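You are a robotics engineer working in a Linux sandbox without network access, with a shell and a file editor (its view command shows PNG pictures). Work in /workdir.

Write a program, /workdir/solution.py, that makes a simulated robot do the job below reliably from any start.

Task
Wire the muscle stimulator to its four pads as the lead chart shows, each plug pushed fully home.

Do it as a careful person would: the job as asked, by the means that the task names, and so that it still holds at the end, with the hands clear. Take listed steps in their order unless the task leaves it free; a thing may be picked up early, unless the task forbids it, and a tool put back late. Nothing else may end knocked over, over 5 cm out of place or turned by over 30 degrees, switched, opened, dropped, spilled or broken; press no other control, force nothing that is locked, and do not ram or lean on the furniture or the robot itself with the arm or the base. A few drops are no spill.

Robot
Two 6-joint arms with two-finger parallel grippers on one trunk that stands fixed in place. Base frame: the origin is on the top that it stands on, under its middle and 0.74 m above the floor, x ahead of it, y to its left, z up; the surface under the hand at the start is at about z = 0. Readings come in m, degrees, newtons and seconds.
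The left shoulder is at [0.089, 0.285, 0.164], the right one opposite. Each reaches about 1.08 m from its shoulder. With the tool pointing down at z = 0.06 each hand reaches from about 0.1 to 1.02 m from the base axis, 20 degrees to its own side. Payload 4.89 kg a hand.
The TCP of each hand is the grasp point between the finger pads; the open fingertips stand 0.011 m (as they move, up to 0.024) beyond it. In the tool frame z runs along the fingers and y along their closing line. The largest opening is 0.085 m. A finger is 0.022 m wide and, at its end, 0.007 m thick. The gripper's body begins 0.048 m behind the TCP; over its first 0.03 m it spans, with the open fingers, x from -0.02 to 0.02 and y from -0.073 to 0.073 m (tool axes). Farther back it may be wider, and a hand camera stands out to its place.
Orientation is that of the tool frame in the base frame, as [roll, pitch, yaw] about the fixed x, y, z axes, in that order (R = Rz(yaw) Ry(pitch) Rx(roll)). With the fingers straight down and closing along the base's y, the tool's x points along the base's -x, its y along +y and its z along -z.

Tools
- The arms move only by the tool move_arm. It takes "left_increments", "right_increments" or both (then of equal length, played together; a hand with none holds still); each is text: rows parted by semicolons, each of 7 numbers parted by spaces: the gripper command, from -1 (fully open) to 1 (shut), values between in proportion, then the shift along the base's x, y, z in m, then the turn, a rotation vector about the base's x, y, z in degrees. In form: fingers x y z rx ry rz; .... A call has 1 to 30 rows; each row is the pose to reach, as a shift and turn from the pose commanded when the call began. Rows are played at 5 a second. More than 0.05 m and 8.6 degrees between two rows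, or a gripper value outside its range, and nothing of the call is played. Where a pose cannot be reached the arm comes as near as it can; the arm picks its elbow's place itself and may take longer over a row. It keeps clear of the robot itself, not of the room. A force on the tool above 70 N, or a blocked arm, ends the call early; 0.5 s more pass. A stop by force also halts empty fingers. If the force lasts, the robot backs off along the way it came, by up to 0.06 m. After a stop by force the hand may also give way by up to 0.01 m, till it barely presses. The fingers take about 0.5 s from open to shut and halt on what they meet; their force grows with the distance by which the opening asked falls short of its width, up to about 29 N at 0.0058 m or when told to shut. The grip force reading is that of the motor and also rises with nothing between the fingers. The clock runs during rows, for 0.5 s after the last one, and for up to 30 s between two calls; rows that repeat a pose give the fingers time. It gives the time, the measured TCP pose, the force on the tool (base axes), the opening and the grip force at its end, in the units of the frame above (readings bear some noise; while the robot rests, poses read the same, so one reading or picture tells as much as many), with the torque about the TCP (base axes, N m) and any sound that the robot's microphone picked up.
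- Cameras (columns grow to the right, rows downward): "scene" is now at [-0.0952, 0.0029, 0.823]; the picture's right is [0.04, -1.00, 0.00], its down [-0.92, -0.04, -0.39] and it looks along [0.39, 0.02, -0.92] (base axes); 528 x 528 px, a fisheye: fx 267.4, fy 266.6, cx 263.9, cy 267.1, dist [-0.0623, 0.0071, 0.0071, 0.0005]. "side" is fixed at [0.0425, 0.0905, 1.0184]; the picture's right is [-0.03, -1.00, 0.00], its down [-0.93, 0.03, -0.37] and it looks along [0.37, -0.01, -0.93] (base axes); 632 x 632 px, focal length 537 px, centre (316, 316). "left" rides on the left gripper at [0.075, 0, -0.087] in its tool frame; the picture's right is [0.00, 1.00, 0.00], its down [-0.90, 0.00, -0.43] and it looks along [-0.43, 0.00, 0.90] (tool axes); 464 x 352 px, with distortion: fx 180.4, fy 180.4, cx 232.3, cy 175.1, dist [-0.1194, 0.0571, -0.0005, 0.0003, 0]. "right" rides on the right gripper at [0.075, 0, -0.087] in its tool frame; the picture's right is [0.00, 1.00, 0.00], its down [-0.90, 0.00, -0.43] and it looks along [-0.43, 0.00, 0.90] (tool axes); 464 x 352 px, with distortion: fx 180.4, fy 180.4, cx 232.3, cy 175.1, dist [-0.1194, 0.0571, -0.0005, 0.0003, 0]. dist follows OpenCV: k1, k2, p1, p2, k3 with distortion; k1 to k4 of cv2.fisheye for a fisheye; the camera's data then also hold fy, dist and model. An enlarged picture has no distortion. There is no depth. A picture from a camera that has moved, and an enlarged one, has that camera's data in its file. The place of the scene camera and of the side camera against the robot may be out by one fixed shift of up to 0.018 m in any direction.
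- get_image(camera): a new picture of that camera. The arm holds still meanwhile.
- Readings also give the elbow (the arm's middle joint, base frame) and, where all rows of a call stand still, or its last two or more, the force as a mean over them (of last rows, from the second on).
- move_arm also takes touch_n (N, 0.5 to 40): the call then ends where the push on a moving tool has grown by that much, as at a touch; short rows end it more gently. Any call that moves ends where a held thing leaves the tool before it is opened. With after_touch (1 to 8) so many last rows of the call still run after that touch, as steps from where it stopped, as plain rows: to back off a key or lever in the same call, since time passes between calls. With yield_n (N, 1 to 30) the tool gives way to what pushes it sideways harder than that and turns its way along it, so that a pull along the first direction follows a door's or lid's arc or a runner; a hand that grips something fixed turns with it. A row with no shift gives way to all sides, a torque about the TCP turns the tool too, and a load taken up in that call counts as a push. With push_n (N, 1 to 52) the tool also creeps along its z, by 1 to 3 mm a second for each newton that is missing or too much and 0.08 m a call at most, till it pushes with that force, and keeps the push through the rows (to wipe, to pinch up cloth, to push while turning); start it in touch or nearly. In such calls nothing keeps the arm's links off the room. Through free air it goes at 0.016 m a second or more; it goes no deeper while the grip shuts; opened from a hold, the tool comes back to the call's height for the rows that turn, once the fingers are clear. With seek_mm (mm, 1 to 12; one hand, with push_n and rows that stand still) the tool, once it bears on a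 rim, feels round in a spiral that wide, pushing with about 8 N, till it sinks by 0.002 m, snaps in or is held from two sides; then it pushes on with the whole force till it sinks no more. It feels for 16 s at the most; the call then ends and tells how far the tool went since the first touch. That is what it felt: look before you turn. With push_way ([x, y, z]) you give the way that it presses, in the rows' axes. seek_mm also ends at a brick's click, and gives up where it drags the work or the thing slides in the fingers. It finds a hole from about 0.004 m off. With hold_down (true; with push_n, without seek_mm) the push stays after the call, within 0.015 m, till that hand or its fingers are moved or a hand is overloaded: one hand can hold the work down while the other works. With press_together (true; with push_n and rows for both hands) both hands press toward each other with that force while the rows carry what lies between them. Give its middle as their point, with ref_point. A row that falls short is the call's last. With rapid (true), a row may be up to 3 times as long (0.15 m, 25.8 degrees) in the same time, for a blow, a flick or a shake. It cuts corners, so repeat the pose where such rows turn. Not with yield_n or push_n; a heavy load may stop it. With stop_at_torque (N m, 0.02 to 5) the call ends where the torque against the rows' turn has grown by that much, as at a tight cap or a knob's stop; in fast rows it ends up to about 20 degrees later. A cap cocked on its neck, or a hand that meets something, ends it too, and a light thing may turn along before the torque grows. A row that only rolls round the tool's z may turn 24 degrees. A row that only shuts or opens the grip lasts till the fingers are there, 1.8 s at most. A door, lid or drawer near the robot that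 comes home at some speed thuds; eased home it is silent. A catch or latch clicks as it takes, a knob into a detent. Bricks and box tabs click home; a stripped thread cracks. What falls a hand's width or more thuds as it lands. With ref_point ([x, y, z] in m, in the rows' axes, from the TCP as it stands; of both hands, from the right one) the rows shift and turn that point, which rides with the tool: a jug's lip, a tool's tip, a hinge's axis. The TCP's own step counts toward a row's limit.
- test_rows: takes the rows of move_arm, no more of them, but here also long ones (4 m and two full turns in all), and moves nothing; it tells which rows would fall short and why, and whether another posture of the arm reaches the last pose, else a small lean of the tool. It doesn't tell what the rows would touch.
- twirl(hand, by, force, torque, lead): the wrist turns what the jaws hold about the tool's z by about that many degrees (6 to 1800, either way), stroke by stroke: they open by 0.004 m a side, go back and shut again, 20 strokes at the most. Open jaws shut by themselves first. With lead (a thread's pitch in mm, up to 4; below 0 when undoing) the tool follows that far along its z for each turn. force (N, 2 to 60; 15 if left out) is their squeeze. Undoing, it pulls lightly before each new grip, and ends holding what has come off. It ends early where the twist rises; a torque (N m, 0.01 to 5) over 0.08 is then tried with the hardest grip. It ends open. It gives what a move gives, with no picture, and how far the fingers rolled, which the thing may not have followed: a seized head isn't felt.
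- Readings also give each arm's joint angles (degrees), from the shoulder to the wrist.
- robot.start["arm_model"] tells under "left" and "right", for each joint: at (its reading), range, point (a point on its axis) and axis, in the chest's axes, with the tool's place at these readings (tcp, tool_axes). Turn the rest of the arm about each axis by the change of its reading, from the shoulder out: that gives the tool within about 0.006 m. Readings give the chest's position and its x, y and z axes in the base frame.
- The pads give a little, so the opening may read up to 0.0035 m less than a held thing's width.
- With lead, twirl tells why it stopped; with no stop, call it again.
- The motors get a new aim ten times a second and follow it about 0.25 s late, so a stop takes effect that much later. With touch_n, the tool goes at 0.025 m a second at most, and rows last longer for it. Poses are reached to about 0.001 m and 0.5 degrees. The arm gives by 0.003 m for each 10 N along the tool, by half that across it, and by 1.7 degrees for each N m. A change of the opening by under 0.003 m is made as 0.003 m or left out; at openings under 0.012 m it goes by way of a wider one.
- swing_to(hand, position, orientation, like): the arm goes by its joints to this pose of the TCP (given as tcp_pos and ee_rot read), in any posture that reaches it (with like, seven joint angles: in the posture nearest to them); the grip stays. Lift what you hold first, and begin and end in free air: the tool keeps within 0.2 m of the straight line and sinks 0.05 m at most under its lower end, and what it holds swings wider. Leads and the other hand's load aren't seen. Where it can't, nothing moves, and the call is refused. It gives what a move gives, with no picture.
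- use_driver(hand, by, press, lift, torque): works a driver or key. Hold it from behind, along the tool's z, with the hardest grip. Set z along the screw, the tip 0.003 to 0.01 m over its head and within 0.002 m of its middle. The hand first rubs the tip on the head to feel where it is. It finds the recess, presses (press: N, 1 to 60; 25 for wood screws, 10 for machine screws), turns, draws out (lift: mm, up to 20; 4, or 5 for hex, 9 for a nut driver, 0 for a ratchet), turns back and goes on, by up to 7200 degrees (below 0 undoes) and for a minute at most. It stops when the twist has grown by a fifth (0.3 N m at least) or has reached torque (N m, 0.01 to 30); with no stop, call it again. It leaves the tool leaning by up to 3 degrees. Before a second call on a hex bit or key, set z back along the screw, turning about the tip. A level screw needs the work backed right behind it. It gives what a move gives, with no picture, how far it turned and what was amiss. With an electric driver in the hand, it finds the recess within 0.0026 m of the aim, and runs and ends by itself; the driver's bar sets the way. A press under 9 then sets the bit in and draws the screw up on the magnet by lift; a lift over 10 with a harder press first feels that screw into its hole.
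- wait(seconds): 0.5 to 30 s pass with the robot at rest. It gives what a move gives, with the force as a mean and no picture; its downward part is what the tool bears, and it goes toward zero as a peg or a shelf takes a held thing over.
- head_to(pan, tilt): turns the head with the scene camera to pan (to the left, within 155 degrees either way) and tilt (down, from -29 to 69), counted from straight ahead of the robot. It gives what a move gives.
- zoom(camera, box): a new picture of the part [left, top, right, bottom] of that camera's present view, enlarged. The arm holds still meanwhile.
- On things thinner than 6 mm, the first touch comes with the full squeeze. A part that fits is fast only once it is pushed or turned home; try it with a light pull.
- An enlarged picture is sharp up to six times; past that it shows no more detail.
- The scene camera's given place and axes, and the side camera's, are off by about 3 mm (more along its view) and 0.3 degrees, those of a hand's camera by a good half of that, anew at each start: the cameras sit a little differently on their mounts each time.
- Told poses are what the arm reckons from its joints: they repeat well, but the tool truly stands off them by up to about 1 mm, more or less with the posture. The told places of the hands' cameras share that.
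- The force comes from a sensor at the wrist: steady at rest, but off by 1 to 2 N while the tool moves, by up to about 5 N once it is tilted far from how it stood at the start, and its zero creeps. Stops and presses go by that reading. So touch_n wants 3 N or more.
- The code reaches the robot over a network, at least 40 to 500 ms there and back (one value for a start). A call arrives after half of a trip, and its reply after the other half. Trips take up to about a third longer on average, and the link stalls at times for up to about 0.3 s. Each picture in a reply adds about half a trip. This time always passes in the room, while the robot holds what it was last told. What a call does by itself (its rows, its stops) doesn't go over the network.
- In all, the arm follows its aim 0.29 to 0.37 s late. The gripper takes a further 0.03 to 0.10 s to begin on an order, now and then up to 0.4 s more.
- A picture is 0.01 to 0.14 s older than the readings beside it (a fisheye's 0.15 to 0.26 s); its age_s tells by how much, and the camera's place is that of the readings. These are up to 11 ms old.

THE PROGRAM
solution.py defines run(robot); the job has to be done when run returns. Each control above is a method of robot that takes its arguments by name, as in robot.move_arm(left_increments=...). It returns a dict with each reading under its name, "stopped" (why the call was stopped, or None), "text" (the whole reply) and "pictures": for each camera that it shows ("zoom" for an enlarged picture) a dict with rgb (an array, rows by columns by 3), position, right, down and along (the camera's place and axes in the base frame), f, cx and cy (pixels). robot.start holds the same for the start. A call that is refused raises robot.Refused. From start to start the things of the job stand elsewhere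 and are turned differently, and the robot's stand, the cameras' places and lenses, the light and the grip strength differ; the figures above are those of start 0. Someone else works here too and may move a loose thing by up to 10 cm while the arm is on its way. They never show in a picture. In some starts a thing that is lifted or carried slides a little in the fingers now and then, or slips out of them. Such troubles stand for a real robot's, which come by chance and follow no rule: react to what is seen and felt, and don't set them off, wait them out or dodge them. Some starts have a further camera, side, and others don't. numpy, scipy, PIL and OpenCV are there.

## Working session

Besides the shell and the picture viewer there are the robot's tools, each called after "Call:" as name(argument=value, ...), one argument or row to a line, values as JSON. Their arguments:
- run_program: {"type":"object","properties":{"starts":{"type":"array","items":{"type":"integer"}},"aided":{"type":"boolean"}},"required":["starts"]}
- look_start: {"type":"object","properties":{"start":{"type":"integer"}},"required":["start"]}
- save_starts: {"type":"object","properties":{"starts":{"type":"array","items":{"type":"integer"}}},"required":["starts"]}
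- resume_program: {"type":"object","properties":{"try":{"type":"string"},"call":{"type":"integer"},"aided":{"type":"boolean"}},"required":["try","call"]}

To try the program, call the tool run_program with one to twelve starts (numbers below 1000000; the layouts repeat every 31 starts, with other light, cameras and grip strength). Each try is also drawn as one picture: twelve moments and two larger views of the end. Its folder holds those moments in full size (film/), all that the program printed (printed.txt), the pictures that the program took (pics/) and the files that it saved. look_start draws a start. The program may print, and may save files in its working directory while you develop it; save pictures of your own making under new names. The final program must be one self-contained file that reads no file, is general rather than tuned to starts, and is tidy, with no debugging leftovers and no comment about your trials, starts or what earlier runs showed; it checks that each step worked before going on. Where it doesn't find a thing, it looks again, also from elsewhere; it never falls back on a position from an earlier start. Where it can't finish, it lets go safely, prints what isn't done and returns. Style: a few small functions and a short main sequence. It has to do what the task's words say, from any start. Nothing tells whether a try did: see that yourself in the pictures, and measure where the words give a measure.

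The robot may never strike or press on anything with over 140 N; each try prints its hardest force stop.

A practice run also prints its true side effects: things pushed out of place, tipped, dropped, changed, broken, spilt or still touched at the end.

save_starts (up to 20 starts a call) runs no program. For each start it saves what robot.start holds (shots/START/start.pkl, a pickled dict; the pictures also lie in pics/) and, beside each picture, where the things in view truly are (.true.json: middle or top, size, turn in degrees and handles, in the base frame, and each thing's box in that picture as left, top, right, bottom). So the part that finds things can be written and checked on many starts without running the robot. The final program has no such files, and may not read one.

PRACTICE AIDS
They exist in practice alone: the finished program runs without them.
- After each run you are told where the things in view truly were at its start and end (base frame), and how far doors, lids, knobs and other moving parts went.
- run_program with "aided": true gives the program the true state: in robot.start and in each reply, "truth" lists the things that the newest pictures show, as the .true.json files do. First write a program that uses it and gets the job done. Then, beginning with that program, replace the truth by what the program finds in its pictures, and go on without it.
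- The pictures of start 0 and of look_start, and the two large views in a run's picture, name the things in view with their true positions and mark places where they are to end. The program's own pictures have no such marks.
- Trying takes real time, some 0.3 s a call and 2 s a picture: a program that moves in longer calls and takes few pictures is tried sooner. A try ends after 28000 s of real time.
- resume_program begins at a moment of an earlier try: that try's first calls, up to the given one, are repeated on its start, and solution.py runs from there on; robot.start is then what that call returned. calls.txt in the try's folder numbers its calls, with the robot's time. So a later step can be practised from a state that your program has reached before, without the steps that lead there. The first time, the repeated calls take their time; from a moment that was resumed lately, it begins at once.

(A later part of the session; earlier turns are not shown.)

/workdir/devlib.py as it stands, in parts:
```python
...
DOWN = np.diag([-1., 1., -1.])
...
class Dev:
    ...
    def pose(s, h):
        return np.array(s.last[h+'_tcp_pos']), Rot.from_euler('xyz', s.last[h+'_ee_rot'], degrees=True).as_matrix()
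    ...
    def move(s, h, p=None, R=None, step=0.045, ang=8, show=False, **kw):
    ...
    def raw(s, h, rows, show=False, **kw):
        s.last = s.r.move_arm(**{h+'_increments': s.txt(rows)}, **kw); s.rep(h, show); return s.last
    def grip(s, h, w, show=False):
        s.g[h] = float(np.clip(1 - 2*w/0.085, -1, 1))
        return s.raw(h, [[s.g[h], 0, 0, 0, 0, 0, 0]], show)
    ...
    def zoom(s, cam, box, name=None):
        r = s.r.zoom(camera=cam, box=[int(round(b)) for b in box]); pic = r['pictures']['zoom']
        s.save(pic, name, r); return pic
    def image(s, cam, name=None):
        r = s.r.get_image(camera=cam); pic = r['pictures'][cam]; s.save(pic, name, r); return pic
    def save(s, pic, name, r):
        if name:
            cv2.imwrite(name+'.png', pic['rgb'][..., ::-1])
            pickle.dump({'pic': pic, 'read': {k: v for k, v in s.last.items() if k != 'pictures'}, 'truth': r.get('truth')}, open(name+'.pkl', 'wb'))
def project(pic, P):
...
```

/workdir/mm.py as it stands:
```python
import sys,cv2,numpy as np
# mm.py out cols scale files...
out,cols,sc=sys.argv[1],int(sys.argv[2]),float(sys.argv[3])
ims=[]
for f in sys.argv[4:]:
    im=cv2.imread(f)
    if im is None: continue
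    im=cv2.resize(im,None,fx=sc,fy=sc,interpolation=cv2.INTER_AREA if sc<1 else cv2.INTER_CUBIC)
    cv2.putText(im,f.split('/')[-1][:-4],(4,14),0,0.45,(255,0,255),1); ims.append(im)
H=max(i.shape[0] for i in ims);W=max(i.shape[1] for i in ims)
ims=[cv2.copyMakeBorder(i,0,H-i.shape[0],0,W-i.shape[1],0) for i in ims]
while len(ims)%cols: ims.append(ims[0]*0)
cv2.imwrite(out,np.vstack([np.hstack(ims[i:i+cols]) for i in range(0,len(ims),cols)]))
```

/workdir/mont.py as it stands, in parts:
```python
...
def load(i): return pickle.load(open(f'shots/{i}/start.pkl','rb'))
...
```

View /workdir/v/m.png

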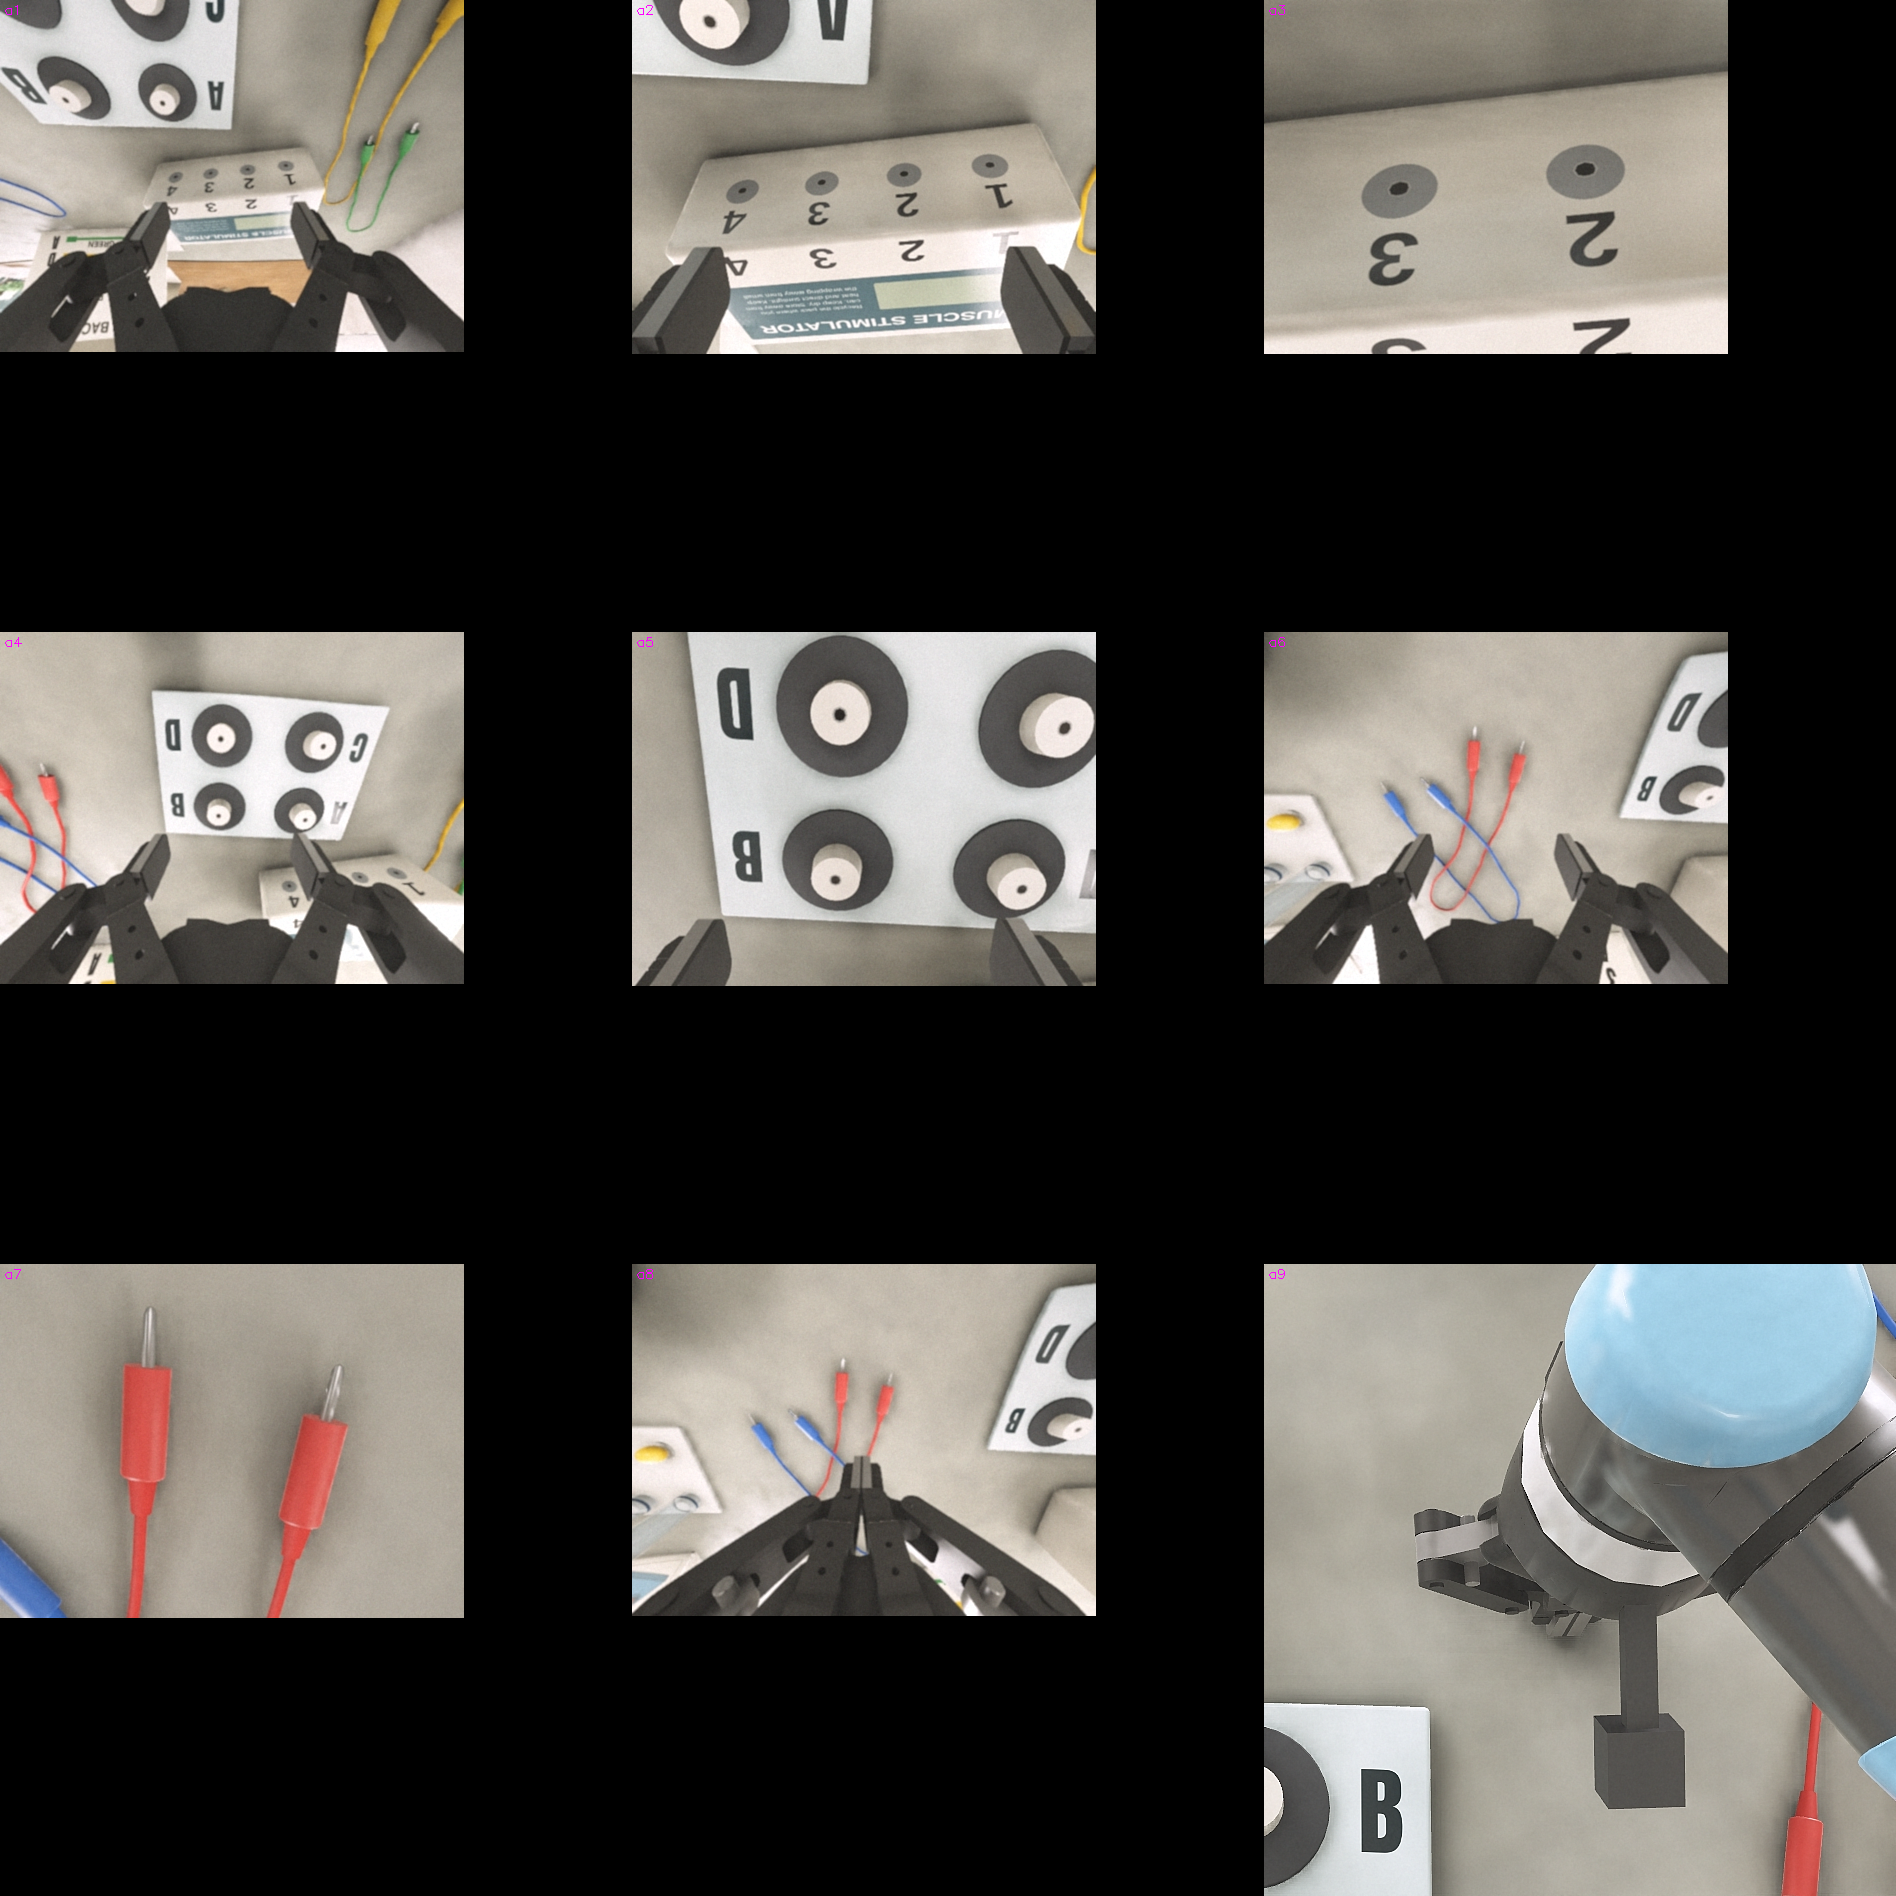

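```bash
cd /workdir; cat > meas.py <<'E'
from devlib import *
def L(n): return pickle.load(open(f'runs/003_start0/{n}.pkl','rb'))['pic']
def ray(p,u,v):
    if p.get('model')=='radial':
        K=np.array([[p['f'],0,p['cx']],[0,p['fy'],p['cy']],[0,0,1]])
        a,b=cv2.undistortPoints(np.array([[[u,v]]],float),K,np.array(p['dist']))[0,0]
    else: a,b=(u-p['cx'])/p['f'],(v-p['cy'])/p['f']
    d=a*p['right']+b*p['down']+p['along']; return d/np.linalg.norm(d)
def onz(p,u,v,z):
    d=ray(p,u,v); return p['position']+d*(z-p['position'][2])/d[2]
p=L('a7')
pts=[onz(p,u,v,0.006) for u,v in [(150,42),(148,103),(143,212),(141,250),(124,160),(168,160)]]
print(pts,[np.linalg.norm(pts[i]-pts[0]) for i in range(4)],np.linalg.norm(pts[4]-pts[5]))
p=L('a5')
pts=np.array([onz(p,u-632,v-632,0.028) for u,v in [(839.5,715),(1064,728),(835,880),(1022,889),(810,712),(871,712)]]);print(pts)
print(np.linalg.norm(pts[0]-pts[1]),np.linalg.norm(pts[0]-pts[2]),np.linalg.norm(pts[4]-pts[5]),pts[:4].mean(0))
pts=np.array([onz(p,u-632,v-632,0.008) for u,v in [(777,705),(908,705)]]);print(pts)
p=L('a2')
n=np.array([np.cos(np.radians(8)),np.sin(np.radians(8)),0]);c=np.array([.37,.195,0]);t=np.array([-n[1],n[0],0])
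for u,v in [(742,190),(821,182.5),(904,174),(990,165),(888,176),(921,173),(690,246),(1060,212)]:
    d=ray(p,u-632,v); P=p['position']+d*((c-0.055*n-p['position'])@n)/(d@n); print(P,(P-c)@t)
for u,v in [(730,342),(1010,316),(880,283),(876,308),(822,258),(911,251)]:
    P=onz(p,u-632,v,0.074); print(P,(P-c)@n,(P-c)@t)
E
python3 meas.py
```

```text
[array([ 0.1672, -0.1994,  0.006 ]), array([ 0.181 , -0.2006,  0.006 ]), array([ 0.2084, -0.2033,  0.006 ]), array([ 0.2188, -0.2044,  0.006 ]), array([ 0.1949, -0.2075,  0.006 ]), array([ 0.1949, -0.1961,  0.006 ])] [np.float64(0.0), np.float64(0.013868351652483107), np.float64(0.04132878293520259), np.float64(0.051814176012477606)] 0.011353890369256998
[[0.1577 0.0401 0.028 ]
 [0.1625 0.1293 0.028 ]
 [0.2311 0.036  0.028 ]
 [0.2359 0.1257 0.028 ]
 [0.1567 0.0286 0.028 ]
 [0.1566 0.0525 0.028 ]]
0.08931315620941033 0.07350574922981909 0.023871309395831954 [0.1968 0.0828 0.028 ]
[[0.1552 0.0117 0.008 ]
 [0.1552 0.0689 0.008 ]]
[0.3249 0.1208 0.0366] -0.06717854549491847
[0.3188 0.1639 0.0372] -0.02369056950020333
[0.3127 0.2072 0.0373] 0.02007157406909808
[0.3067 0.2503 0.0372] 0.06359814082100293
[0.3139 0.199  0.0375] 0.011765561796994629
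[0.3115 0.2158 0.0378] 0.028764345876451488
[0.3274 0.103  0.0717] -0.08517043393913136
[0.3035 0.2731 0.0715] 0.08656001342095423
[0.4301 0.0973 0.074 ] 0.045901357173192534 -0.10514901264535081
[0.3951 0.2733 0.074 ] 0.0357609182247519 0.07400078401030916
[0.3576 0.1949 0.074 ] -0.012348480984886742 0.0015881595665744822
[0.3848 0.193  0.074 ] 0.014340696843134782 -0.004012413974732995
[0.3344 0.166  0.074 ] -0.03930948812258515 -0.023710219989509403
[0.3288 0.2092 0.074 ] -0.0388463756285332 0.01981322891076432
```

```bash
cd /workdir; cat >> devlib.py <<'E'
def unit(v): v = np.array(v, float); return v/np.linalg.norm(v)
def hd(deg): return np.array([np.cos(np.radians(deg)), np.sin(np.radians(deg)), 0.])
DN = np.array([0, 0, -1.])
def frame(a, b, th):
    """pin along a, tool z = sin(th) a + cos(th) b, camera on the pin's side"""
    t = np.radians(th); z = np.sin(t)*a+np.cos(t)*b; x = np.cos(t)*a-np.sin(t)*b
    return np.stack([x, np.cross(z, x), z], 1)
def tr(r, *names):
    for t in r.get('truth') or []:
        if any(n in t['name'] for n in names): print('   T', {k: v for k, v in t.items() if k not in ('size', 'foot_top_z', 'box', 'corners')})
E
cat > t1.py <<'E'
def run(robot):
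    d = Dev(robot); h = 'right'
    a = hd(168); body = np.array([0.204, -0.156, 0.006])-0.002*a
    th = 45; R = frame(a, DN, th)
    tip = 0.0235
    # lowest pad corner
    corner = np.array([-0.011, 0, tip])
    cpos = body - 0.003*a; cpos[2] = 0.0008
    p = cpos - R@corner
    d.g[h] = 1-2*0.028/0.085
    d.move(h, p+[0, 0, 0.06], R)
    d.image(h, 'b0')
    d.move(h, p+[0, 0, 0.006], R)
    d.move(h, p+[0, 0, -0.004], R, touch_n=3)
    p1 = d.pose(h)[0]; print('touch', p1-p)
    d.move(h, p1+[0, 0, 0.002], R)
    d.grip(h, 0)
    p1, R1 = d.pose(h)
    tipT = R1.T@(body+0.028*a-p1); aT = R1.T@a; print(tipT, aT)
    pic = d.image(h, 'b1'); u, v = project(pic, body+0.012*a)[0]
    d.zoom(h, [u-50, v-38, u+50, v+38], 'b2')
    d.move(h, p1+[0, 0, 0.12], R)
    d.zoom(h, [u-50, v-38, u+50, v+38], 'b3')
    hole = np.array([0.161, 0.131, 0.028])
    R2 = frame(DN, hd(60), th)
    d.move(h, hole+[0, 0, 0.08]-R2@tipT, R2)
    d.move(h, hole+[0, 0, 0.006]-R2@tipT, R2)
    pic = d.image(h, 'b4')
    d.zoom(h, [u-50, v-58, u+50, v+18], 'b5')
    pic = d.image('side'); u2, v2 = project(pic, hole)[0]
    d.zoom('side', [u2-55, v2-55, u2+55, v2+55], 'b6'); tr(d.r.get_image(camera='scene'), 'red', 'pad')
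    for k in range(10):
        r = d.move(h, hole+[0, 0, 0.002-0.002*k]-R2@tipT, R2)
        if r['right_wrist_force'][2] > 25: break
    print(r['text'])
    d.zoom(h, [u-50, v-58, u+50, v+18], 'b7')
    tr(d.r.get_image(camera='scene'), 'red', 'pad')
E
cat devlib.py t1.py > solution.py
```

```text
(no output)
```

Call:
run_program(
  starts=[0],
  aided=true,
)

```text
start 0: the program ran to its end; ended at 33 s after 29 calls; force stops 0; side effects: stim red lead a is still touched; picture: runs/004_start0/film.png
truly, at the start (base frame, m): red lead middle [0.336, -0.224, 0.004]; red plug middle [0.204, -0.156, 0.006], turned -102.0 degrees; red plug middle [0.191, -0.2, 0.006], turned -96.0 degrees; blue lead middle [0.369, -0.201, 0.003]; blue plug middle [0.235, -0.242, 0.006], turned -51.0 degrees; blue plug middle [0.243, -0.296, 0.006], turned -70.0 degrees; yellow lead middle [0.317, 0.358, 0.002]; yellow plug middle [0.168, 0.355, 0.006], turned -79.0 degrees; yellow plug middle [0.177, 0.309, 0.006], turned -79.0 degrees; green lead middle [0.437, 0.442, 0.003]; green plug middle [0.29, 0.415, 0.006], turned -70.0 degrees; green plug middle [0.307, 0.37, 0.006], turned -73.0 degrees; lead chart middle [0.585, -0.091, 0.089], turned -85.0 degrees; muscle stimulator middle [0.37, 0.195, 0.037], turned -82.0 degrees; leaflet middle [0.881, -0.23, 0.133], turned 90.0 degrees
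truly, at the end (base frame, m): red lead middle [0.246, 0.021, 0.038]; red plug middle [0.161, 0.132, 0.04], turned -19.0 degrees; blue lead middle [0.368, -0.201, 0.002]; blue plug middle [0.244, -0.296, 0.006], turned -67.0 degrees; yellow lead middle [0.317, 0.358, 0.002]; yellow plug middle [0.168, 0.355, 0.006], turned -79.0 degrees; yellow plug middle [0.177, 0.309, 0.006], turned -79.0 degrees; green lead middle [0.437, 0.442, 0.003]; green plug middle [0.29, 0.415, 0.006], turned -70.0 degrees; green plug middle [0.307, 0.37, 0.006], turned -73.0 degrees; pad board middle [0.195, 0.085, 0.014], turned -93.0 degrees; muscle stimulator middle [0.37, 0.195, 0.037], turned -82.0 degrees
1 [0.1508, 0.1131, 0.0679] [-179.5, 45.3, -119.6] F [0.5, 0.7, 0.0] T [-0.13, 0.01, 0.0] w 0.0122 29.1 q [69.0, 26.0, 0.0, 138.7, 209.6, 96.6, 6.1] None
right 23.3 [0.1503, 0.1145, 0.0671] [-180.0, 45.0, -120.0] F [2.2, 1.0, 4.6] T [0.06, -0.08, 0.03] w 0.0122 28.9 q [69.0, 26.0, 0.0, 138.5, 209.2, 96.4, 6.4] None
right 24.4 [0.1501, 0.1137, 0.0642] [-179.9, 45.0, -120.1] F [2.7, 0.8, 5.2] T [0.03, -0.12, -0.02] w 0.0122 28.6 q [69.1, 26.7, 0.0, 138.6, 209.9, 96.5, 6.5] None
right 25.6 [0.15, 0.113, 0.0613] [179.8, 44.9, -120.1] F [0.8, 1.9, 4.4] T [0.05, -0.02, 0.04] w 0.0122 28.9 q [68.9, 27.1, 0.0, 138.7, 210.4, 96.2, 6.4] None
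right 26.7 [0.1499, 0.113, 0.0611] [179.9, 45.0, -120.1] F [0.7, 0.0, 7.9] T [0.09, -0.07, 0.03] w 0.0122 28.9 q [68.9, 27.2, 0.0, 138.7, 210.6, 96.3, 6.4] None
right 27.9 [0.1505, 0.1137, 0.059] [179.9, 45.1, -120.1] F [-0.5, -1.9, 10.6] T [0.1, -0.06, 0.04] w 0.0122 29.1 q [68.9, 27.6, 0.0, 138.7, 211.1, 96.2, 6.4] None
right 29.0 [0.1503, 0.1135, 0.056] [179.9, 45.3, -120.1] F [0.7, 0.8, 8.8] T [0.03, -0.08, 0.01] w 0.0122 29.2 q [69.0, 28.4, 0.0, 138.7, 212.0, 96.4, 6.4] None
right 30.2 [0.1505, 0.1138, 0.0543] [-179.7, 45.3, -119.4] F [0.8, -0.6, 12.8] T [0.14, -0.12, 0.02] w 0.0122 29.0 q [68.9, 28.8, 0.0, 138.7, 212.5, 96.2, 5.8] None
right 31.4 [0.1507, 0.1141, 0.0543] [179.9, 45.0, -120.2] F [1.2, -0.7, 16.9] T [0.24, -0.17, 0.05] w 0.0122 29.0 q [68.9, 28.6, 0.0, 138.5, 211.7, 96.3, 6.5] None
t: 31.4
left_tcp_pos: [0.4823, 0.3732, 0.3082]
left_ee_rot: [180.0, 0.0, -179.9]
left_wrist_force: [0.1, -0.2, -0.1]
left_wrist_torque: [0.03, 0.01, 0.0]
left_width: 0.0851
left_finger_force: 0.0
left_joint angles: [-12.1, -11.9, 0.0, 106.3, 94.4, 89.9, -12.0]
left_elbow: [-0.024, 0.395, 0.58]
right_tcp_pos: [0.1507, 0.1141, 0.0543]
right_ee_rot: [179.9, 45.0, -120.2]
right_wrist_force: [1.2, -0.7, 16.9]
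right_wrist_torque: [0.24, -0.17, 0.05]
right_width: 0.0122
right_finger_force: 29.0
right_joint angles: [68.9, 28.6, 0.0, 138.5, 211.7, 96.3, 6.5]
right_elbow: [0.1269, -0.228, 0.5369]
right joints allow a turn about the tool's z of: [160.0, -180.0]
chest position: [0.0, -0.0001, 0.1641]
chest axes: [[1.0, 0.0, 0.0001], [0.0, 1.0, 0.0001], [-0.0001, -0.0001, 1.0]]
head pan, tilt: [2.6, 67.2]
   T {'name': 'red lead', 'centre': [0.246, 0.021, 0.038], 'top_z': 0.095}
   T {'name': 'red plug', 'centre': [0.161, 0.132, 0.04], 'yaw': -19.0, 'tilt': 0}
   T {'name': 'pad board', 'centre': [0.195, 0.085, 0.014], 'yaw': -93.0, 'tilt': 0}
```

```bash
cd /workdir; head -24 runs/004_start0/printed.txt | cut -c1-230; python3 mm.py v/m.png 4 0.8 runs/004_start0/b[0-57].png; python3 mm.py v/m2.png 2 0.8 runs/004_start0/b6.png runs/004_start0/film/11*
```

```text
right 2.9 [0.218, -0.1587, 0.0852] [-179.9, -45.0, 167.9] F [0.0, 1.2, 0.0] T [-0.09, -0.05, 0.13] w 0.0277 0.0 q [15.0, 1.3, 0.0, 131.4, 91.0, 71.3, 19.8] None
right 4.8 [0.2169, -0.1586, 0.0307] [-179.8, -45.1, 167.9] F [-0.4, 1.6, -0.2] T [-0.13, -0.08, 0.16] w 0.0277 0.0 q [15.1, 8.8, 0.0, 134.8, 101.8, 71.3, 19.9] None
right 6.3 [0.2179, -0.1585, 0.0244] [-179.9, -44.9, 168.0] F [-0.3, 1.7, 0.9] T [-0.13, -0.14, 0.16] w 0.0277 0.4 q [15.1, 9.8, 0.0, 135.1, 103.2, 71.3, 19.9] stopped in row 1 (right hand): the force on the tool changed by as much
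touch [ 0.0004  0.0004 -0.0008]
right 7.5 [0.2175, -0.1586, 0.0264] [179.4, -45.0, 168.5] F [-0.7, 1.5, -0.3] T [-0.12, -0.1, 0.13] w 0.0277 0.1 q [14.8, 9.4, 0.0, 135.1, 102.8, 71.1, 19.4] None
right 8.9 [0.2176, -0.1586, 0.0264] [179.4, -45.0, 168.4] F [-0.6, 1.3, -0.2] T [-0.11, -0.1, 0.12] w 0.0122 28.7 q [14.8, 9.4, 0.0, 135.1, 102.8, 71.1, 19.4] None
[ 0.0137 -0.0005  0.0426] [ 0.7071 -0.0004  0.7071]
right 11.5 [0.2177, -0.1585, 0.146] [-179.8, -45.0, 167.8] F [-0.2, 1.5, -0.7] T [-0.11, -0.01, 0.14] w 0.0122 28.8 q [15.0, -5.0, 0.0, 126.2, 79.5, 71.3, 19.9] None
right 15.8 [0.1501, 0.1131, 0.1485] [179.9, 45.0, -119.9] F [0.6, 0.0, 0.1] T [-0.05, 0.01, 0.03] w 0.0122 28.7 q [68.8, 11.0, 0.0, 136.9, 192.6, 96.1, 6.2] None
right 17.1 [0.1505, 0.1131, 0.0736] [179.9, 45.0, -120.0] F [0.4, 0.2, 0.1] T [-0.08, -0.01, 0.02] w 0.0122 28.7 q [68.8, 24.7, 0.0, 138.7, 208.1, 96.1, 6.2] None
   T {'name': 'red lead', 'centre': [0.243, 0.023, 0.043], 'top_z': 0.112}
   T {'name': 'red plug', 'centre': [0.161, 0.131, 0.059], 'yaw': -17.0, 'tilt': 1}
   T {'name': 'pad board', 'centre': [0.195, 0.085, 0.014], 'yaw': -93.0, 'tilt': 0}
right 20.9 [0.1507, 0.1143, 0.0701] [179.9, 45.0, -120.5] F [0.4, -0.1, 0.2] T [-0.06, -0.01, 0.03] w 0.0122 28.9 q [69.1, 25.5, 0.0, 138.4, 208.5, 96.6, 6.8] None
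right 22.1 [0.1508, 0.1131, 0.0679] [-179.5, 45.3, -119.6] F [0.5, 0.7, 0.0] T [-0.13, 0.01, 0.0] w 0.0122 29.1 q [69.0, 26.0, 0.0, 138.7, 209.6, 96.6, 6.1] None
right 23.3 [0.1503, 0.1145, 0.0671] [-180.0, 45.0, -120.0] F [2.2, 1.0, 4.6] T [0.06, -0.08, 0.03] w 0.0122 28.9 q [69.0, 26.0, 0.0, 138.5, 209.2, 96.4, 6.4] None
right 24.4 [0.1501, 0.1137, 0.0642] [-179.9, 45.0, -120.1] F [2.7, 0.8, 5.2] T [0.03, -0.12, -0.02] w 0.0122 28.6 q [69.1, 26.7, 0.0, 138.6, 209.9, 96.5, 6.5] None
right 25.6 [0.15, 0.113, 0.0613] [179.8, 44.9, -120.1] F [0.8, 1.9, 4.4] T [0.05, -0.02, 0.04] w 0.0122 28.9 q [68.9, 27.1, 0.0, 138.7, 210.4, 96.2, 6.4] None
right 26.7 [0.1499, 0.113, 0.0611] [179.9, 45.0, -120.1] F [0.7, 0.0, 7.9] T [0.09, -0.07, 0.03] w 0.0122 28.9 q [68.9, 27.2, 0.0, 138.7, 210.6, 96.3, 6.4] None
right 27.9 [0.1505, 0.1137, 0.059] [179.9, 45.1, -120.1] F [-0.5, -1.9, 10.6] T [0.1, -0.06, 0.04] w 0.0122 29.1 q [68.9, 27.6, 0.0, 138.7, 211.1, 96.2, 6.4] None
right 29.0 [0.1503, 0.1135, 0.056] [179.9, 45.3, -120.1] F [0.7, 0.8, 8.8] T [0.03, -0.08, 0.01] w 0.0122 29.2 q [69.0, 28.4, 0.0, 138.7, 212.0, 96.4, 6.4] None
right 30.2 [0.1505, 0.1138, 0.0543] [-179.7, 45.3, -119.4] F [0.8, -0.6, 12.8] T [0.14, -0.12, 0.02] w 0.0122 29.0 q [68.9, 28.8, 0.0, 138.7, 212.5, 96.2, 5.8] None
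right 31.4 [0.1507, 0.1141, 0.0543] [179.9, 45.0, -120.2] F [1.2, -0.7, 16.9] T [0.24, -0.17, 0.05] w 0.0122 29.0 q [68.9, 28.6, 0.0, 138.5, 211.7, 96.3, 6.5] None
t: 31.4
```

View /workdir/v/m.png

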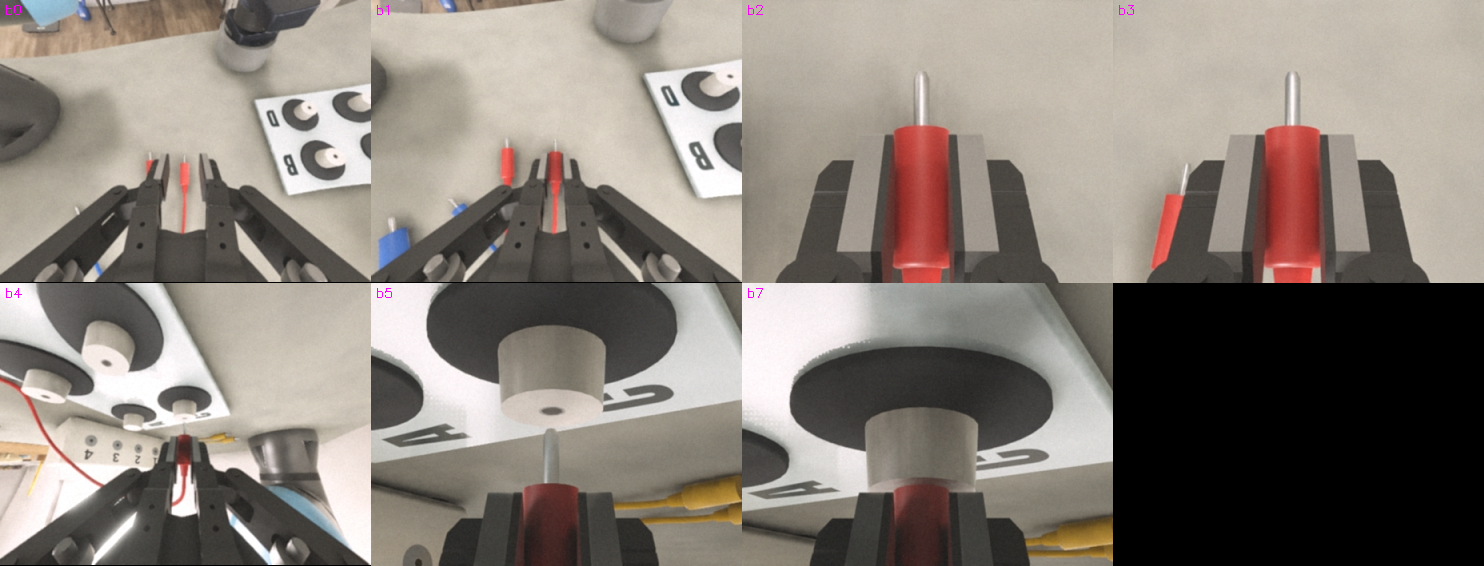

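View /workdir/runs/004_start0/film.png

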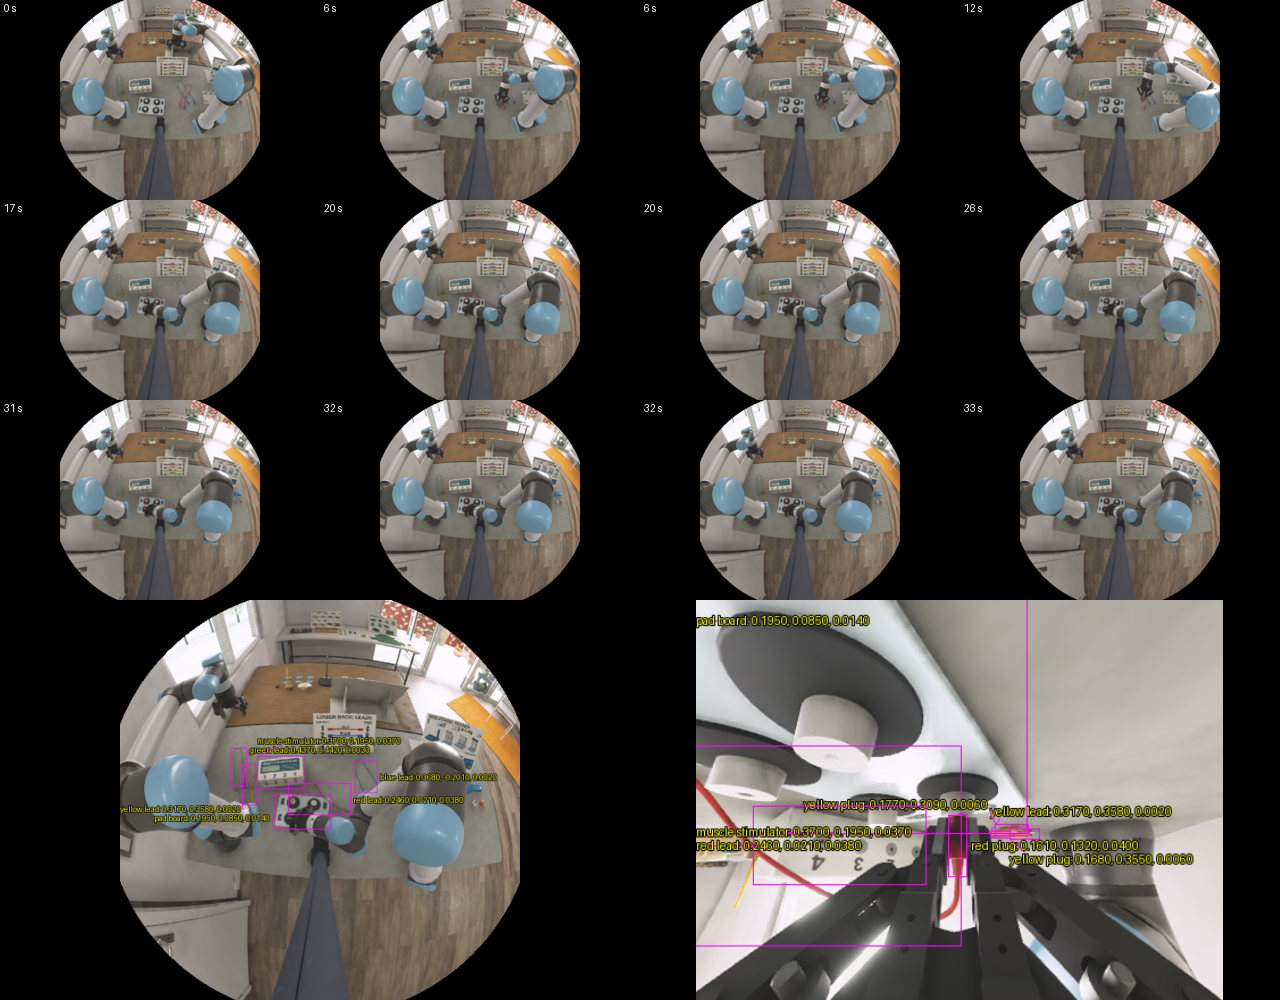

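```bash
cd /workdir; cat > t1.py <<'E'
def run(robot):
    d = Dev(robot); h = 'right'
    d.grip(h, 0.03)
    p, R = d.pose(h)
    d.move(h, p-0.05*R[:, 2], R)
    d.move(h, p-0.05*R[:, 2]+[0, 0, 0.15], R)
    d.move(h, [0.3, -0.12, 0.22], DOWN)
    r = robot.get_image(camera='right'); tr(r, 'red', 'pad'); d.save(r['pictures']['right'], 'c0', r)
    t = [t for t in r['truth'] if t['name'] == 'red plug' and t['tilt'] > 60][0]
    a = hd(t['yaw']-90); body = np.array(t['centre'])-0.002*a
    th = 0; R = frame(a, DN, th)
    p = body-0.001*a; p[2] = 0.0250
    d.g[h] = 1-2*0.028/0.085
    d.move(h, p+[0, 0, 0.06], R)
    d.image(h, 'c1')
    d.move(h, p, R)
    d.grip(h, 0)
    p1, R1 = d.pose(h)
    tipT = R1.T@(body+0.028*a-p1); aT = R1.T@a; print(tipT, aT)
    pic = d.image(h); u, v = project(pic, body+0.012*a)[0]
    d.zoom(h, [u-50, v-38, u+50, v+38], 'c2')
    d.move(h, p1+[0, 0, 0.15], R)
    n = hd(8); hole = np.array([0.37, 0.195, 0.037])-0.055*n+0.066*hd(98)
    R2 = frame(n, DN, th)
    d.move(h, [0.25, 0.0, 0.2], frame(hd(90), DN, 0))
    d.move(h, hole-0.07*n+[0, 0, 0.1]-R2@tipT, R2)
    d.move(h, hole-0.07*n-R2@tipT, R2)
    d.image(h, 'c3')
    d.move(h, hole-0.005*n-R2@tipT, R2)
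    d.image(h, 'c4')
    pic = d.image('side'); u2, v2 = project(pic, hole)[0]
    d.zoom('side', [u2-95, v2-55, u2+95, v2+135], 'c5'); tr(d.r.get_image(camera='scene'), 'red', 'stim')
    p0 = d.pose(h)[0]
    for k in range(12):
        r = d.raw(h, [[1, *(0.002*n), 0, 0, 0]]); print((d.pose(h)[0]-p0)@n)
        if r['right_wrist_force'][0] < -25: break
    d.image(h, 'c6')
    tr(d.r.get_image(camera='scene'), 'red', 'stim');  tr(d.r.get_image(camera='right'), 'red', 'stim')
E
cat devlib.py t1.py > solution.py
```

```text
(no output)
```

Call:
resume_program(
  try="004_start0",
  call=27,
  aided=true,
)

```text
start 0: the program ran to its end; ended at 77 s after 36 calls; force stops 0; side effects: stim red lead b is still touched; picture: runs/005_start0/film.png
truly, at the start (base frame, m): red lead middle [0.336, -0.224, 0.004]; red plug middle [0.204, -0.156, 0.006], turned -102.0 degrees; red plug middle [0.191, -0.2, 0.006], turned -96.0 degrees; blue lead middle [0.369, -0.201, 0.003]; blue plug middle [0.235, -0.242, 0.006], turned -51.0 degrees; blue plug middle [0.243, -0.296, 0.006], turned -70.0 degrees; yellow lead middle [0.317, 0.358, 0.002]; yellow plug middle [0.168, 0.355, 0.006], turned -79.0 degrees; yellow plug middle [0.177, 0.309, 0.006], turned -79.0 degrees; green lead middle [0.437, 0.442, 0.003]; green plug middle [0.29, 0.415, 0.006], turned -70.0 degrees; green plug middle [0.307, 0.37, 0.006], turned -73.0 degrees; lead chart middle [0.585, -0.091, 0.089], turned -85.0 degrees; muscle stimulator middle [0.37, 0.195, 0.037], turned -82.0 degrees; leaflet middle [0.881, -0.23, 0.133], turned 90.0 degrees
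truly, at the end (base frame, m): red lead middle [0.249, 0.053, 0.072]; red plug middle [0.161, 0.132, 0.04], turned -19.0 degrees; red plug middle [0.264, 0.094, 0.162], turned 149.0 degrees; blue lead middle [0.368, -0.201, 0.002]; blue plug middle [0.233, -0.24, 0.006], turned -46.0 degrees; blue plug middle [0.244, -0.296, 0.006], turned -67.0 degrees; yellow lead middle [0.317, 0.358, 0.002]; yellow plug middle [0.168, 0.355, 0.006], turned -79.0 degrees; yellow plug middle [0.177, 0.309, 0.006], turned -79.0 degrees; green lead middle [0.437, 0.442, 0.003]; green plug middle [0.29, 0.415, 0.006], turned -70.0 degrees; green plug middle [0.307, 0.37, 0.006], turned -73.0 degrees; pad board middle [0.195, 0.085, 0.014], turned -93.0 degrees; muscle stimulator middle [0.37, 0.195, 0.037], turned -82.0 degrees; lead chart middle [0.585, -0.091, 0.089], turned -85.0 degrees
 64.9 [0.2445, 0.0874, 0.181] [-179.4, -0.1, 60.5] F [0.1, 0.5, 0.1] T [-0.07, 0.01, 0.01] w 0.0118 28.8 q [55.4, 8.8, 0.0, 105.5, 114.3, 89.4, 174.9] None
0.006280440763359914
right 66.1 [0.2464, 0.0884, 0.181] [-179.4, -0.1, 60.5] F [0.0, 0.2, -0.2] T [-0.02, 0.01, 0.01] w 0.0118 28.9 q [55.3, 9.0, 0.0, 105.2, 114.3, 89.4, 174.8] None
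0.008301123194928976
right 67.3 [0.2483, 0.0886, 0.1811] [-179.4, -0.1, 60.5] F [0.0, 0.1, -0.2] T [-0.01, 0.0, 0.02] w 0.0118 29.2 q [55.1, 9.1, 0.0, 105.1, 114.2, 89.4, 174.7] None
0.010210467145729958
right 68.5 [0.2503, 0.0888, 0.1811] [-179.4, -0.1, 60.5] F [-0.2, 0.4, -0.1] T [-0.05, -0.01, 0.02] w 0.0118 28.7 q [54.9, 9.2, 0.0, 105.0, 114.2, 89.4, 174.5] None
0.01221883790340514
right 69.6 [0.2524, 0.0889, 0.1811] [-179.4, -0.1, 60.5] F [0.4, 0.5, -0.1] T [-0.07, 0.07, 0.01] w 0.0118 29.2 q [54.8, 9.3, 0.0, 104.8, 114.2, 89.4, 174.3] None
0.014312318157858436
right 70.8 [0.2544, 0.0891, 0.1813] [-179.4, -0.1, 60.5] F [0.0, 0.2, 0.1] T [-0.02, 0.0, 0.01] w 0.0118 29.3 q [54.6, 9.4, 0.0, 104.7, 114.2, 89.4, 174.1] None
0.016320688915533593
right 72.0 [0.2564, 0.09, 0.1812] [-179.4, -0.1, 60.5] F [0.0, 0.2, -0.1] T [-0.02, -0.01, 0.02] w 0.0118 28.8 q [54.5, 9.7, 0.0, 104.4, 114.1, 89.4, 174.0] None
0.01842648084388079
right 73.1 [0.2585, 0.0902, 0.181] [-179.4, -0.1, 60.5] F [-0.1, 0.7, -0.2] T [-0.12, -0.01, 0.01] w 0.0118 28.9 q [54.3, 9.8, 0.0, 104.3, 114.1, 89.4, 173.9] None
0.020533878408430097
right 74.2 [0.2608, 0.0903, 0.1811] [-179.4, -0.1, 60.5] F [-0.3, 0.5, -0.4] T [-0.07, -0.04, 0.02] w 0.0118 28.7 q [54.1, 9.9, 0.0, 104.1, 114.0, 89.4, 173.7] None
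0.022825412276631683
right 75.4 [0.2627, 0.0903, 0.181] [-179.4, -0.1, 60.5] F [-0.1, 0.5, -0.1] T [-0.08, 0.0, 0.02] w 0.0118 29.0 q [54.0, 10.0, 0.0, 104.0, 114.0, 89.4, 173.5] None
0.02470692160724068
   T {'name': 'red lead', 'centre': [0.249, 0.053, 0.072], 'top_z': 0.162}
   T {'name': 'red plug', 'centre': [0.161, 0.132, 0.04], 'yaw': -19.0, 'tilt': 0}
   T {'name': 'red plug', 'centre': [0.264, 0.094, 0.162], 'yaw': 149.0, 'tilt': 91}
   T {'name': 'muscle stimulator', 'centre': [0.37, 0.195, 0.037], 'yaw': -82.0, 'tilt': 0}
   T {'name': 'red lead', 'centre': [0.249, 0.053, 0.072], 'top_z': 0.162}
   T {'name': 'red plug', 'centre': [0.161, 0.132, 0.04], 'yaw': -19.0, 'tilt': 0}
   T {'name': 'red plug', 'centre': [0.264, 0.094, 0.162], 'yaw': 149.0, 'tilt': 91}
   T {'name': 'muscle stimulator', 'centre': [0.37, 0.195, 0.037], 'yaw': -82.0, 'tilt': 0}
```

```bash
cd /workdir; cat >> devlib.py <<'E'
LIM = np.array([[-170, 170], [-95, 112], [2, 164], [-66, 273], [-170, 170], [-175, 175.]])
def fk(h, q):
    q1, q2, q4, q5, q6, q7 = np.radians(q)
    er = np.array([np.cos(q1), np.sin(q1), 0]); el = np.array([-er[1], er[0], 0]); ez = np.array([0, 0, 1.])
    S = np.array([0.06, -0.42, 0.164])
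    E = S+0.425*(np.sin(q2)*er+np.cos(q2)*ez)
    W1 = E+0.392*(np.sin(q2+q4)*er+np.cos(q2+q4)*ez)
    ph = q2+q4-q5; u = np.cos(ph)*er-np.sin(ph)*ez; w = -np.sin(ph)*er-np.cos(ph)*ez
    W3 = W1+0.134*el+0.1*u
    z = np.sin(q6)*w+np.cos(q6)*el
    x = -u*np.cos(q7)-np.cross(z, u)*np.sin(q7)
    p = W3+0.242*z
    if h == 'left':
        M = np.array([1, -1, 1.]); p, x, z = p*M, x*M, z*M
    return p, np.stack([x, np.cross(z, x), z], 1)
def ik(h, p, R, flip=False):
    x, z = R[:, 0], R[:, 2]; p = np.array(p, float)
    if h == 'left':
        M = np.array([1, -1, 1.]); p, x, z = p*M, x*M, z*M
    W = p-0.242*z-np.array([0.06, -0.42, 0.164]); rho = np.hypot(W[0], W[1])
    if rho < 0.135: return None
    q1 = np.arctan2(W[1], W[0])-np.arcsin(0.134/rho)
    er = np.array([np.cos(q1), np.sin(q1), 0]); el = np.array([-er[1], er[0], 0])
    q6 = np.arccos(np.clip(z@el, -1, 1))*(-1 if flip else 1)
    w = (z-np.cos(q6)*el)/np.sin(q6); ph = np.arctan2(-w@er, -w[2])
    u = np.cos(ph)*er-np.sin(ph)*np.array([0, 0, 1.])
    r, zz = W@er-0.1*np.cos(ph), W[2]+0.1*np.sin(ph)
    c = (r*r+zz*zz-0.425**2-0.392**2)/(2*0.425*0.392)
    if abs(c) > 1: return None
    q4 = np.arccos(c); q2 = np.arctan2(r, zz)-np.arctan2(0.392*np.sin(q4), 0.425+0.392*c)
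    q7 = np.arctan2(-x@np.cross(z, u), -x@u)
    q = np.degrees([q1, q2, q4, q2+q4-ph, q6, q7]); q[0] = (q[0]+180) % 360-180; q[3] = (q[3]+76) % 360-76
    return q
def jq(d, h): return np.delete(np.array(d.last[h+'_joint angles']), 2)
def q7(q): return np.insert(q, 2, 0)
def jmove(d, h, p, R, **kw):
    q0 = jq(d, h); q1 = ik(h, p, R, q0[4] < 0); p0, R0 = d.pose(h); p = np.array(p)
    assert q1 is not None
    n = int(max(1, np.ceil(np.linalg.norm(p-p0)/0.04), np.ceil((np.abs(q1-q0)[[0, 4, 5]].sum()+abs((q1-q0)@[0, 1, 1, -1, 0, 0]))/7.5)))
    P = [(p0+(p-p0)*k/n, fk(h, q0+(q1-q0)*k/n)[1]) for k in range(1, n)]+[(p, R)]
    for i in range(0, n, 18):
        p0, R0 = d.pose(h)
        d.raw(h, [[d.g[h], *(a-p0), *Rot.from_matrix(b@R0.T).as_rotvec(degrees=True)] for a, b in P[i:i+18]], **kw)
E
python3 - <<'E'
from devlib import *
import glob
for i in range(0,21,4):
    s=pickle.load(open(f'shots/{i}/start.pkl','rb'))
    for h in ('left','right'):
        q=np.delete(s['arm_model'][h]['at'],2); p,R=fk(h,q); R0=Rot.from_euler('xyz',s[h+'_ee_rot'],degrees=True).as_matrix()
        print(h,p-s[h+'_tcp_pos'],np.degrees(Rot.from_matrix(R@R0.T).magnitude()).round(2),ik(h,s[h+'_tcp_pos'],R0)-q)
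print(ik('right',[0.1507, 0.1141, 0.0543],Rot.from_euler('xyz',[179.9, 45.0, -120.2],degrees=True).as_matrix()))
print(ik('right',[0.2176, -0.1586, 0.0264],Rot.from_euler('xyz',[179.4, -45.0, 168.4],degrees=True).as_matrix()))
E
sed -i 's/d.move(h, \[0.25, 0.0, 0.2\], frame(hd(90), DN, 0))/pass/; s/d.move(h, hole-0.07\*n+\[0, 0, 0.1\]-R2@tipT, R2)/jmove(d, h, hole-0.07*n+[0, 0, 0.1]-R2@tipT, R2)/' t1.py; cat devlib.py t1.py > solution.py
```

```text
left [-0.0001  0.0003  0.0001] 0.06 [ 0.0801  0.0458 -0.0218  0.004   0.05    0.1001]
right [0.0001 0.0003 0.0002] 0.02 [-0.0318 -0.0396  0.0725  0.0329 -0.02   -0.0418]
left [-0.0004  0.0001  0.    ] 0.07 [ 0.0948  0.03   -0.0183 -0.0183  0.01    0.0348]
right [ 0.0001  0.0001 -0.0002] 0.05 [ 0.0099 -0.0055 -0.0289 -0.0463  0.0285  0.0499]
left [-0.0002  0.0001 -0.0001] 0.06 [ 0.0785  0.0259 -0.0304 -0.0233  0.0353  0.0386]
right [0.0001 0.     0.0002] 0.06 [-0.0045 -0.0261  0.0614  0.0661 -0.0223  0.0354]
left [-0.0003  0.0001 -0.    ] 0.03 [ 0.0441  0.0015 -0.0024  0.0191  0.      0.0641]
right [-0.      0.0001  0.0002] 0.04 [-0.0137 -0.029   0.0715  0.0733 -0.0133  0.0162]
left [-0.0003  0.0002  0.0001] 0.02 [ 0.0352 -0.0162  0.0113 -0.0149 -0.02    0.0252]
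right [-0.0001  0.0001 -0.0001] 0.02 [-0.0137  0.0103 -0.0292 -0.0388 -0.01   -0.0237]
left [-0.0002  0.0001  0.0002] 0.08 [ 0.0569  0.006   0.019   0.0269  0.036  -0.0131]
right [0.0002 0.0001 0.0002] 0.08 [ 0.0101 -0.0083  0.0353 -0.0031  0.02    0.0801]
[ 68.9479  28.5739 138.5133 211.7318  96.3553   6.4948]
[ 14.8182   9.3815 135.1768 102.9218  71.097   19.423 ]
```

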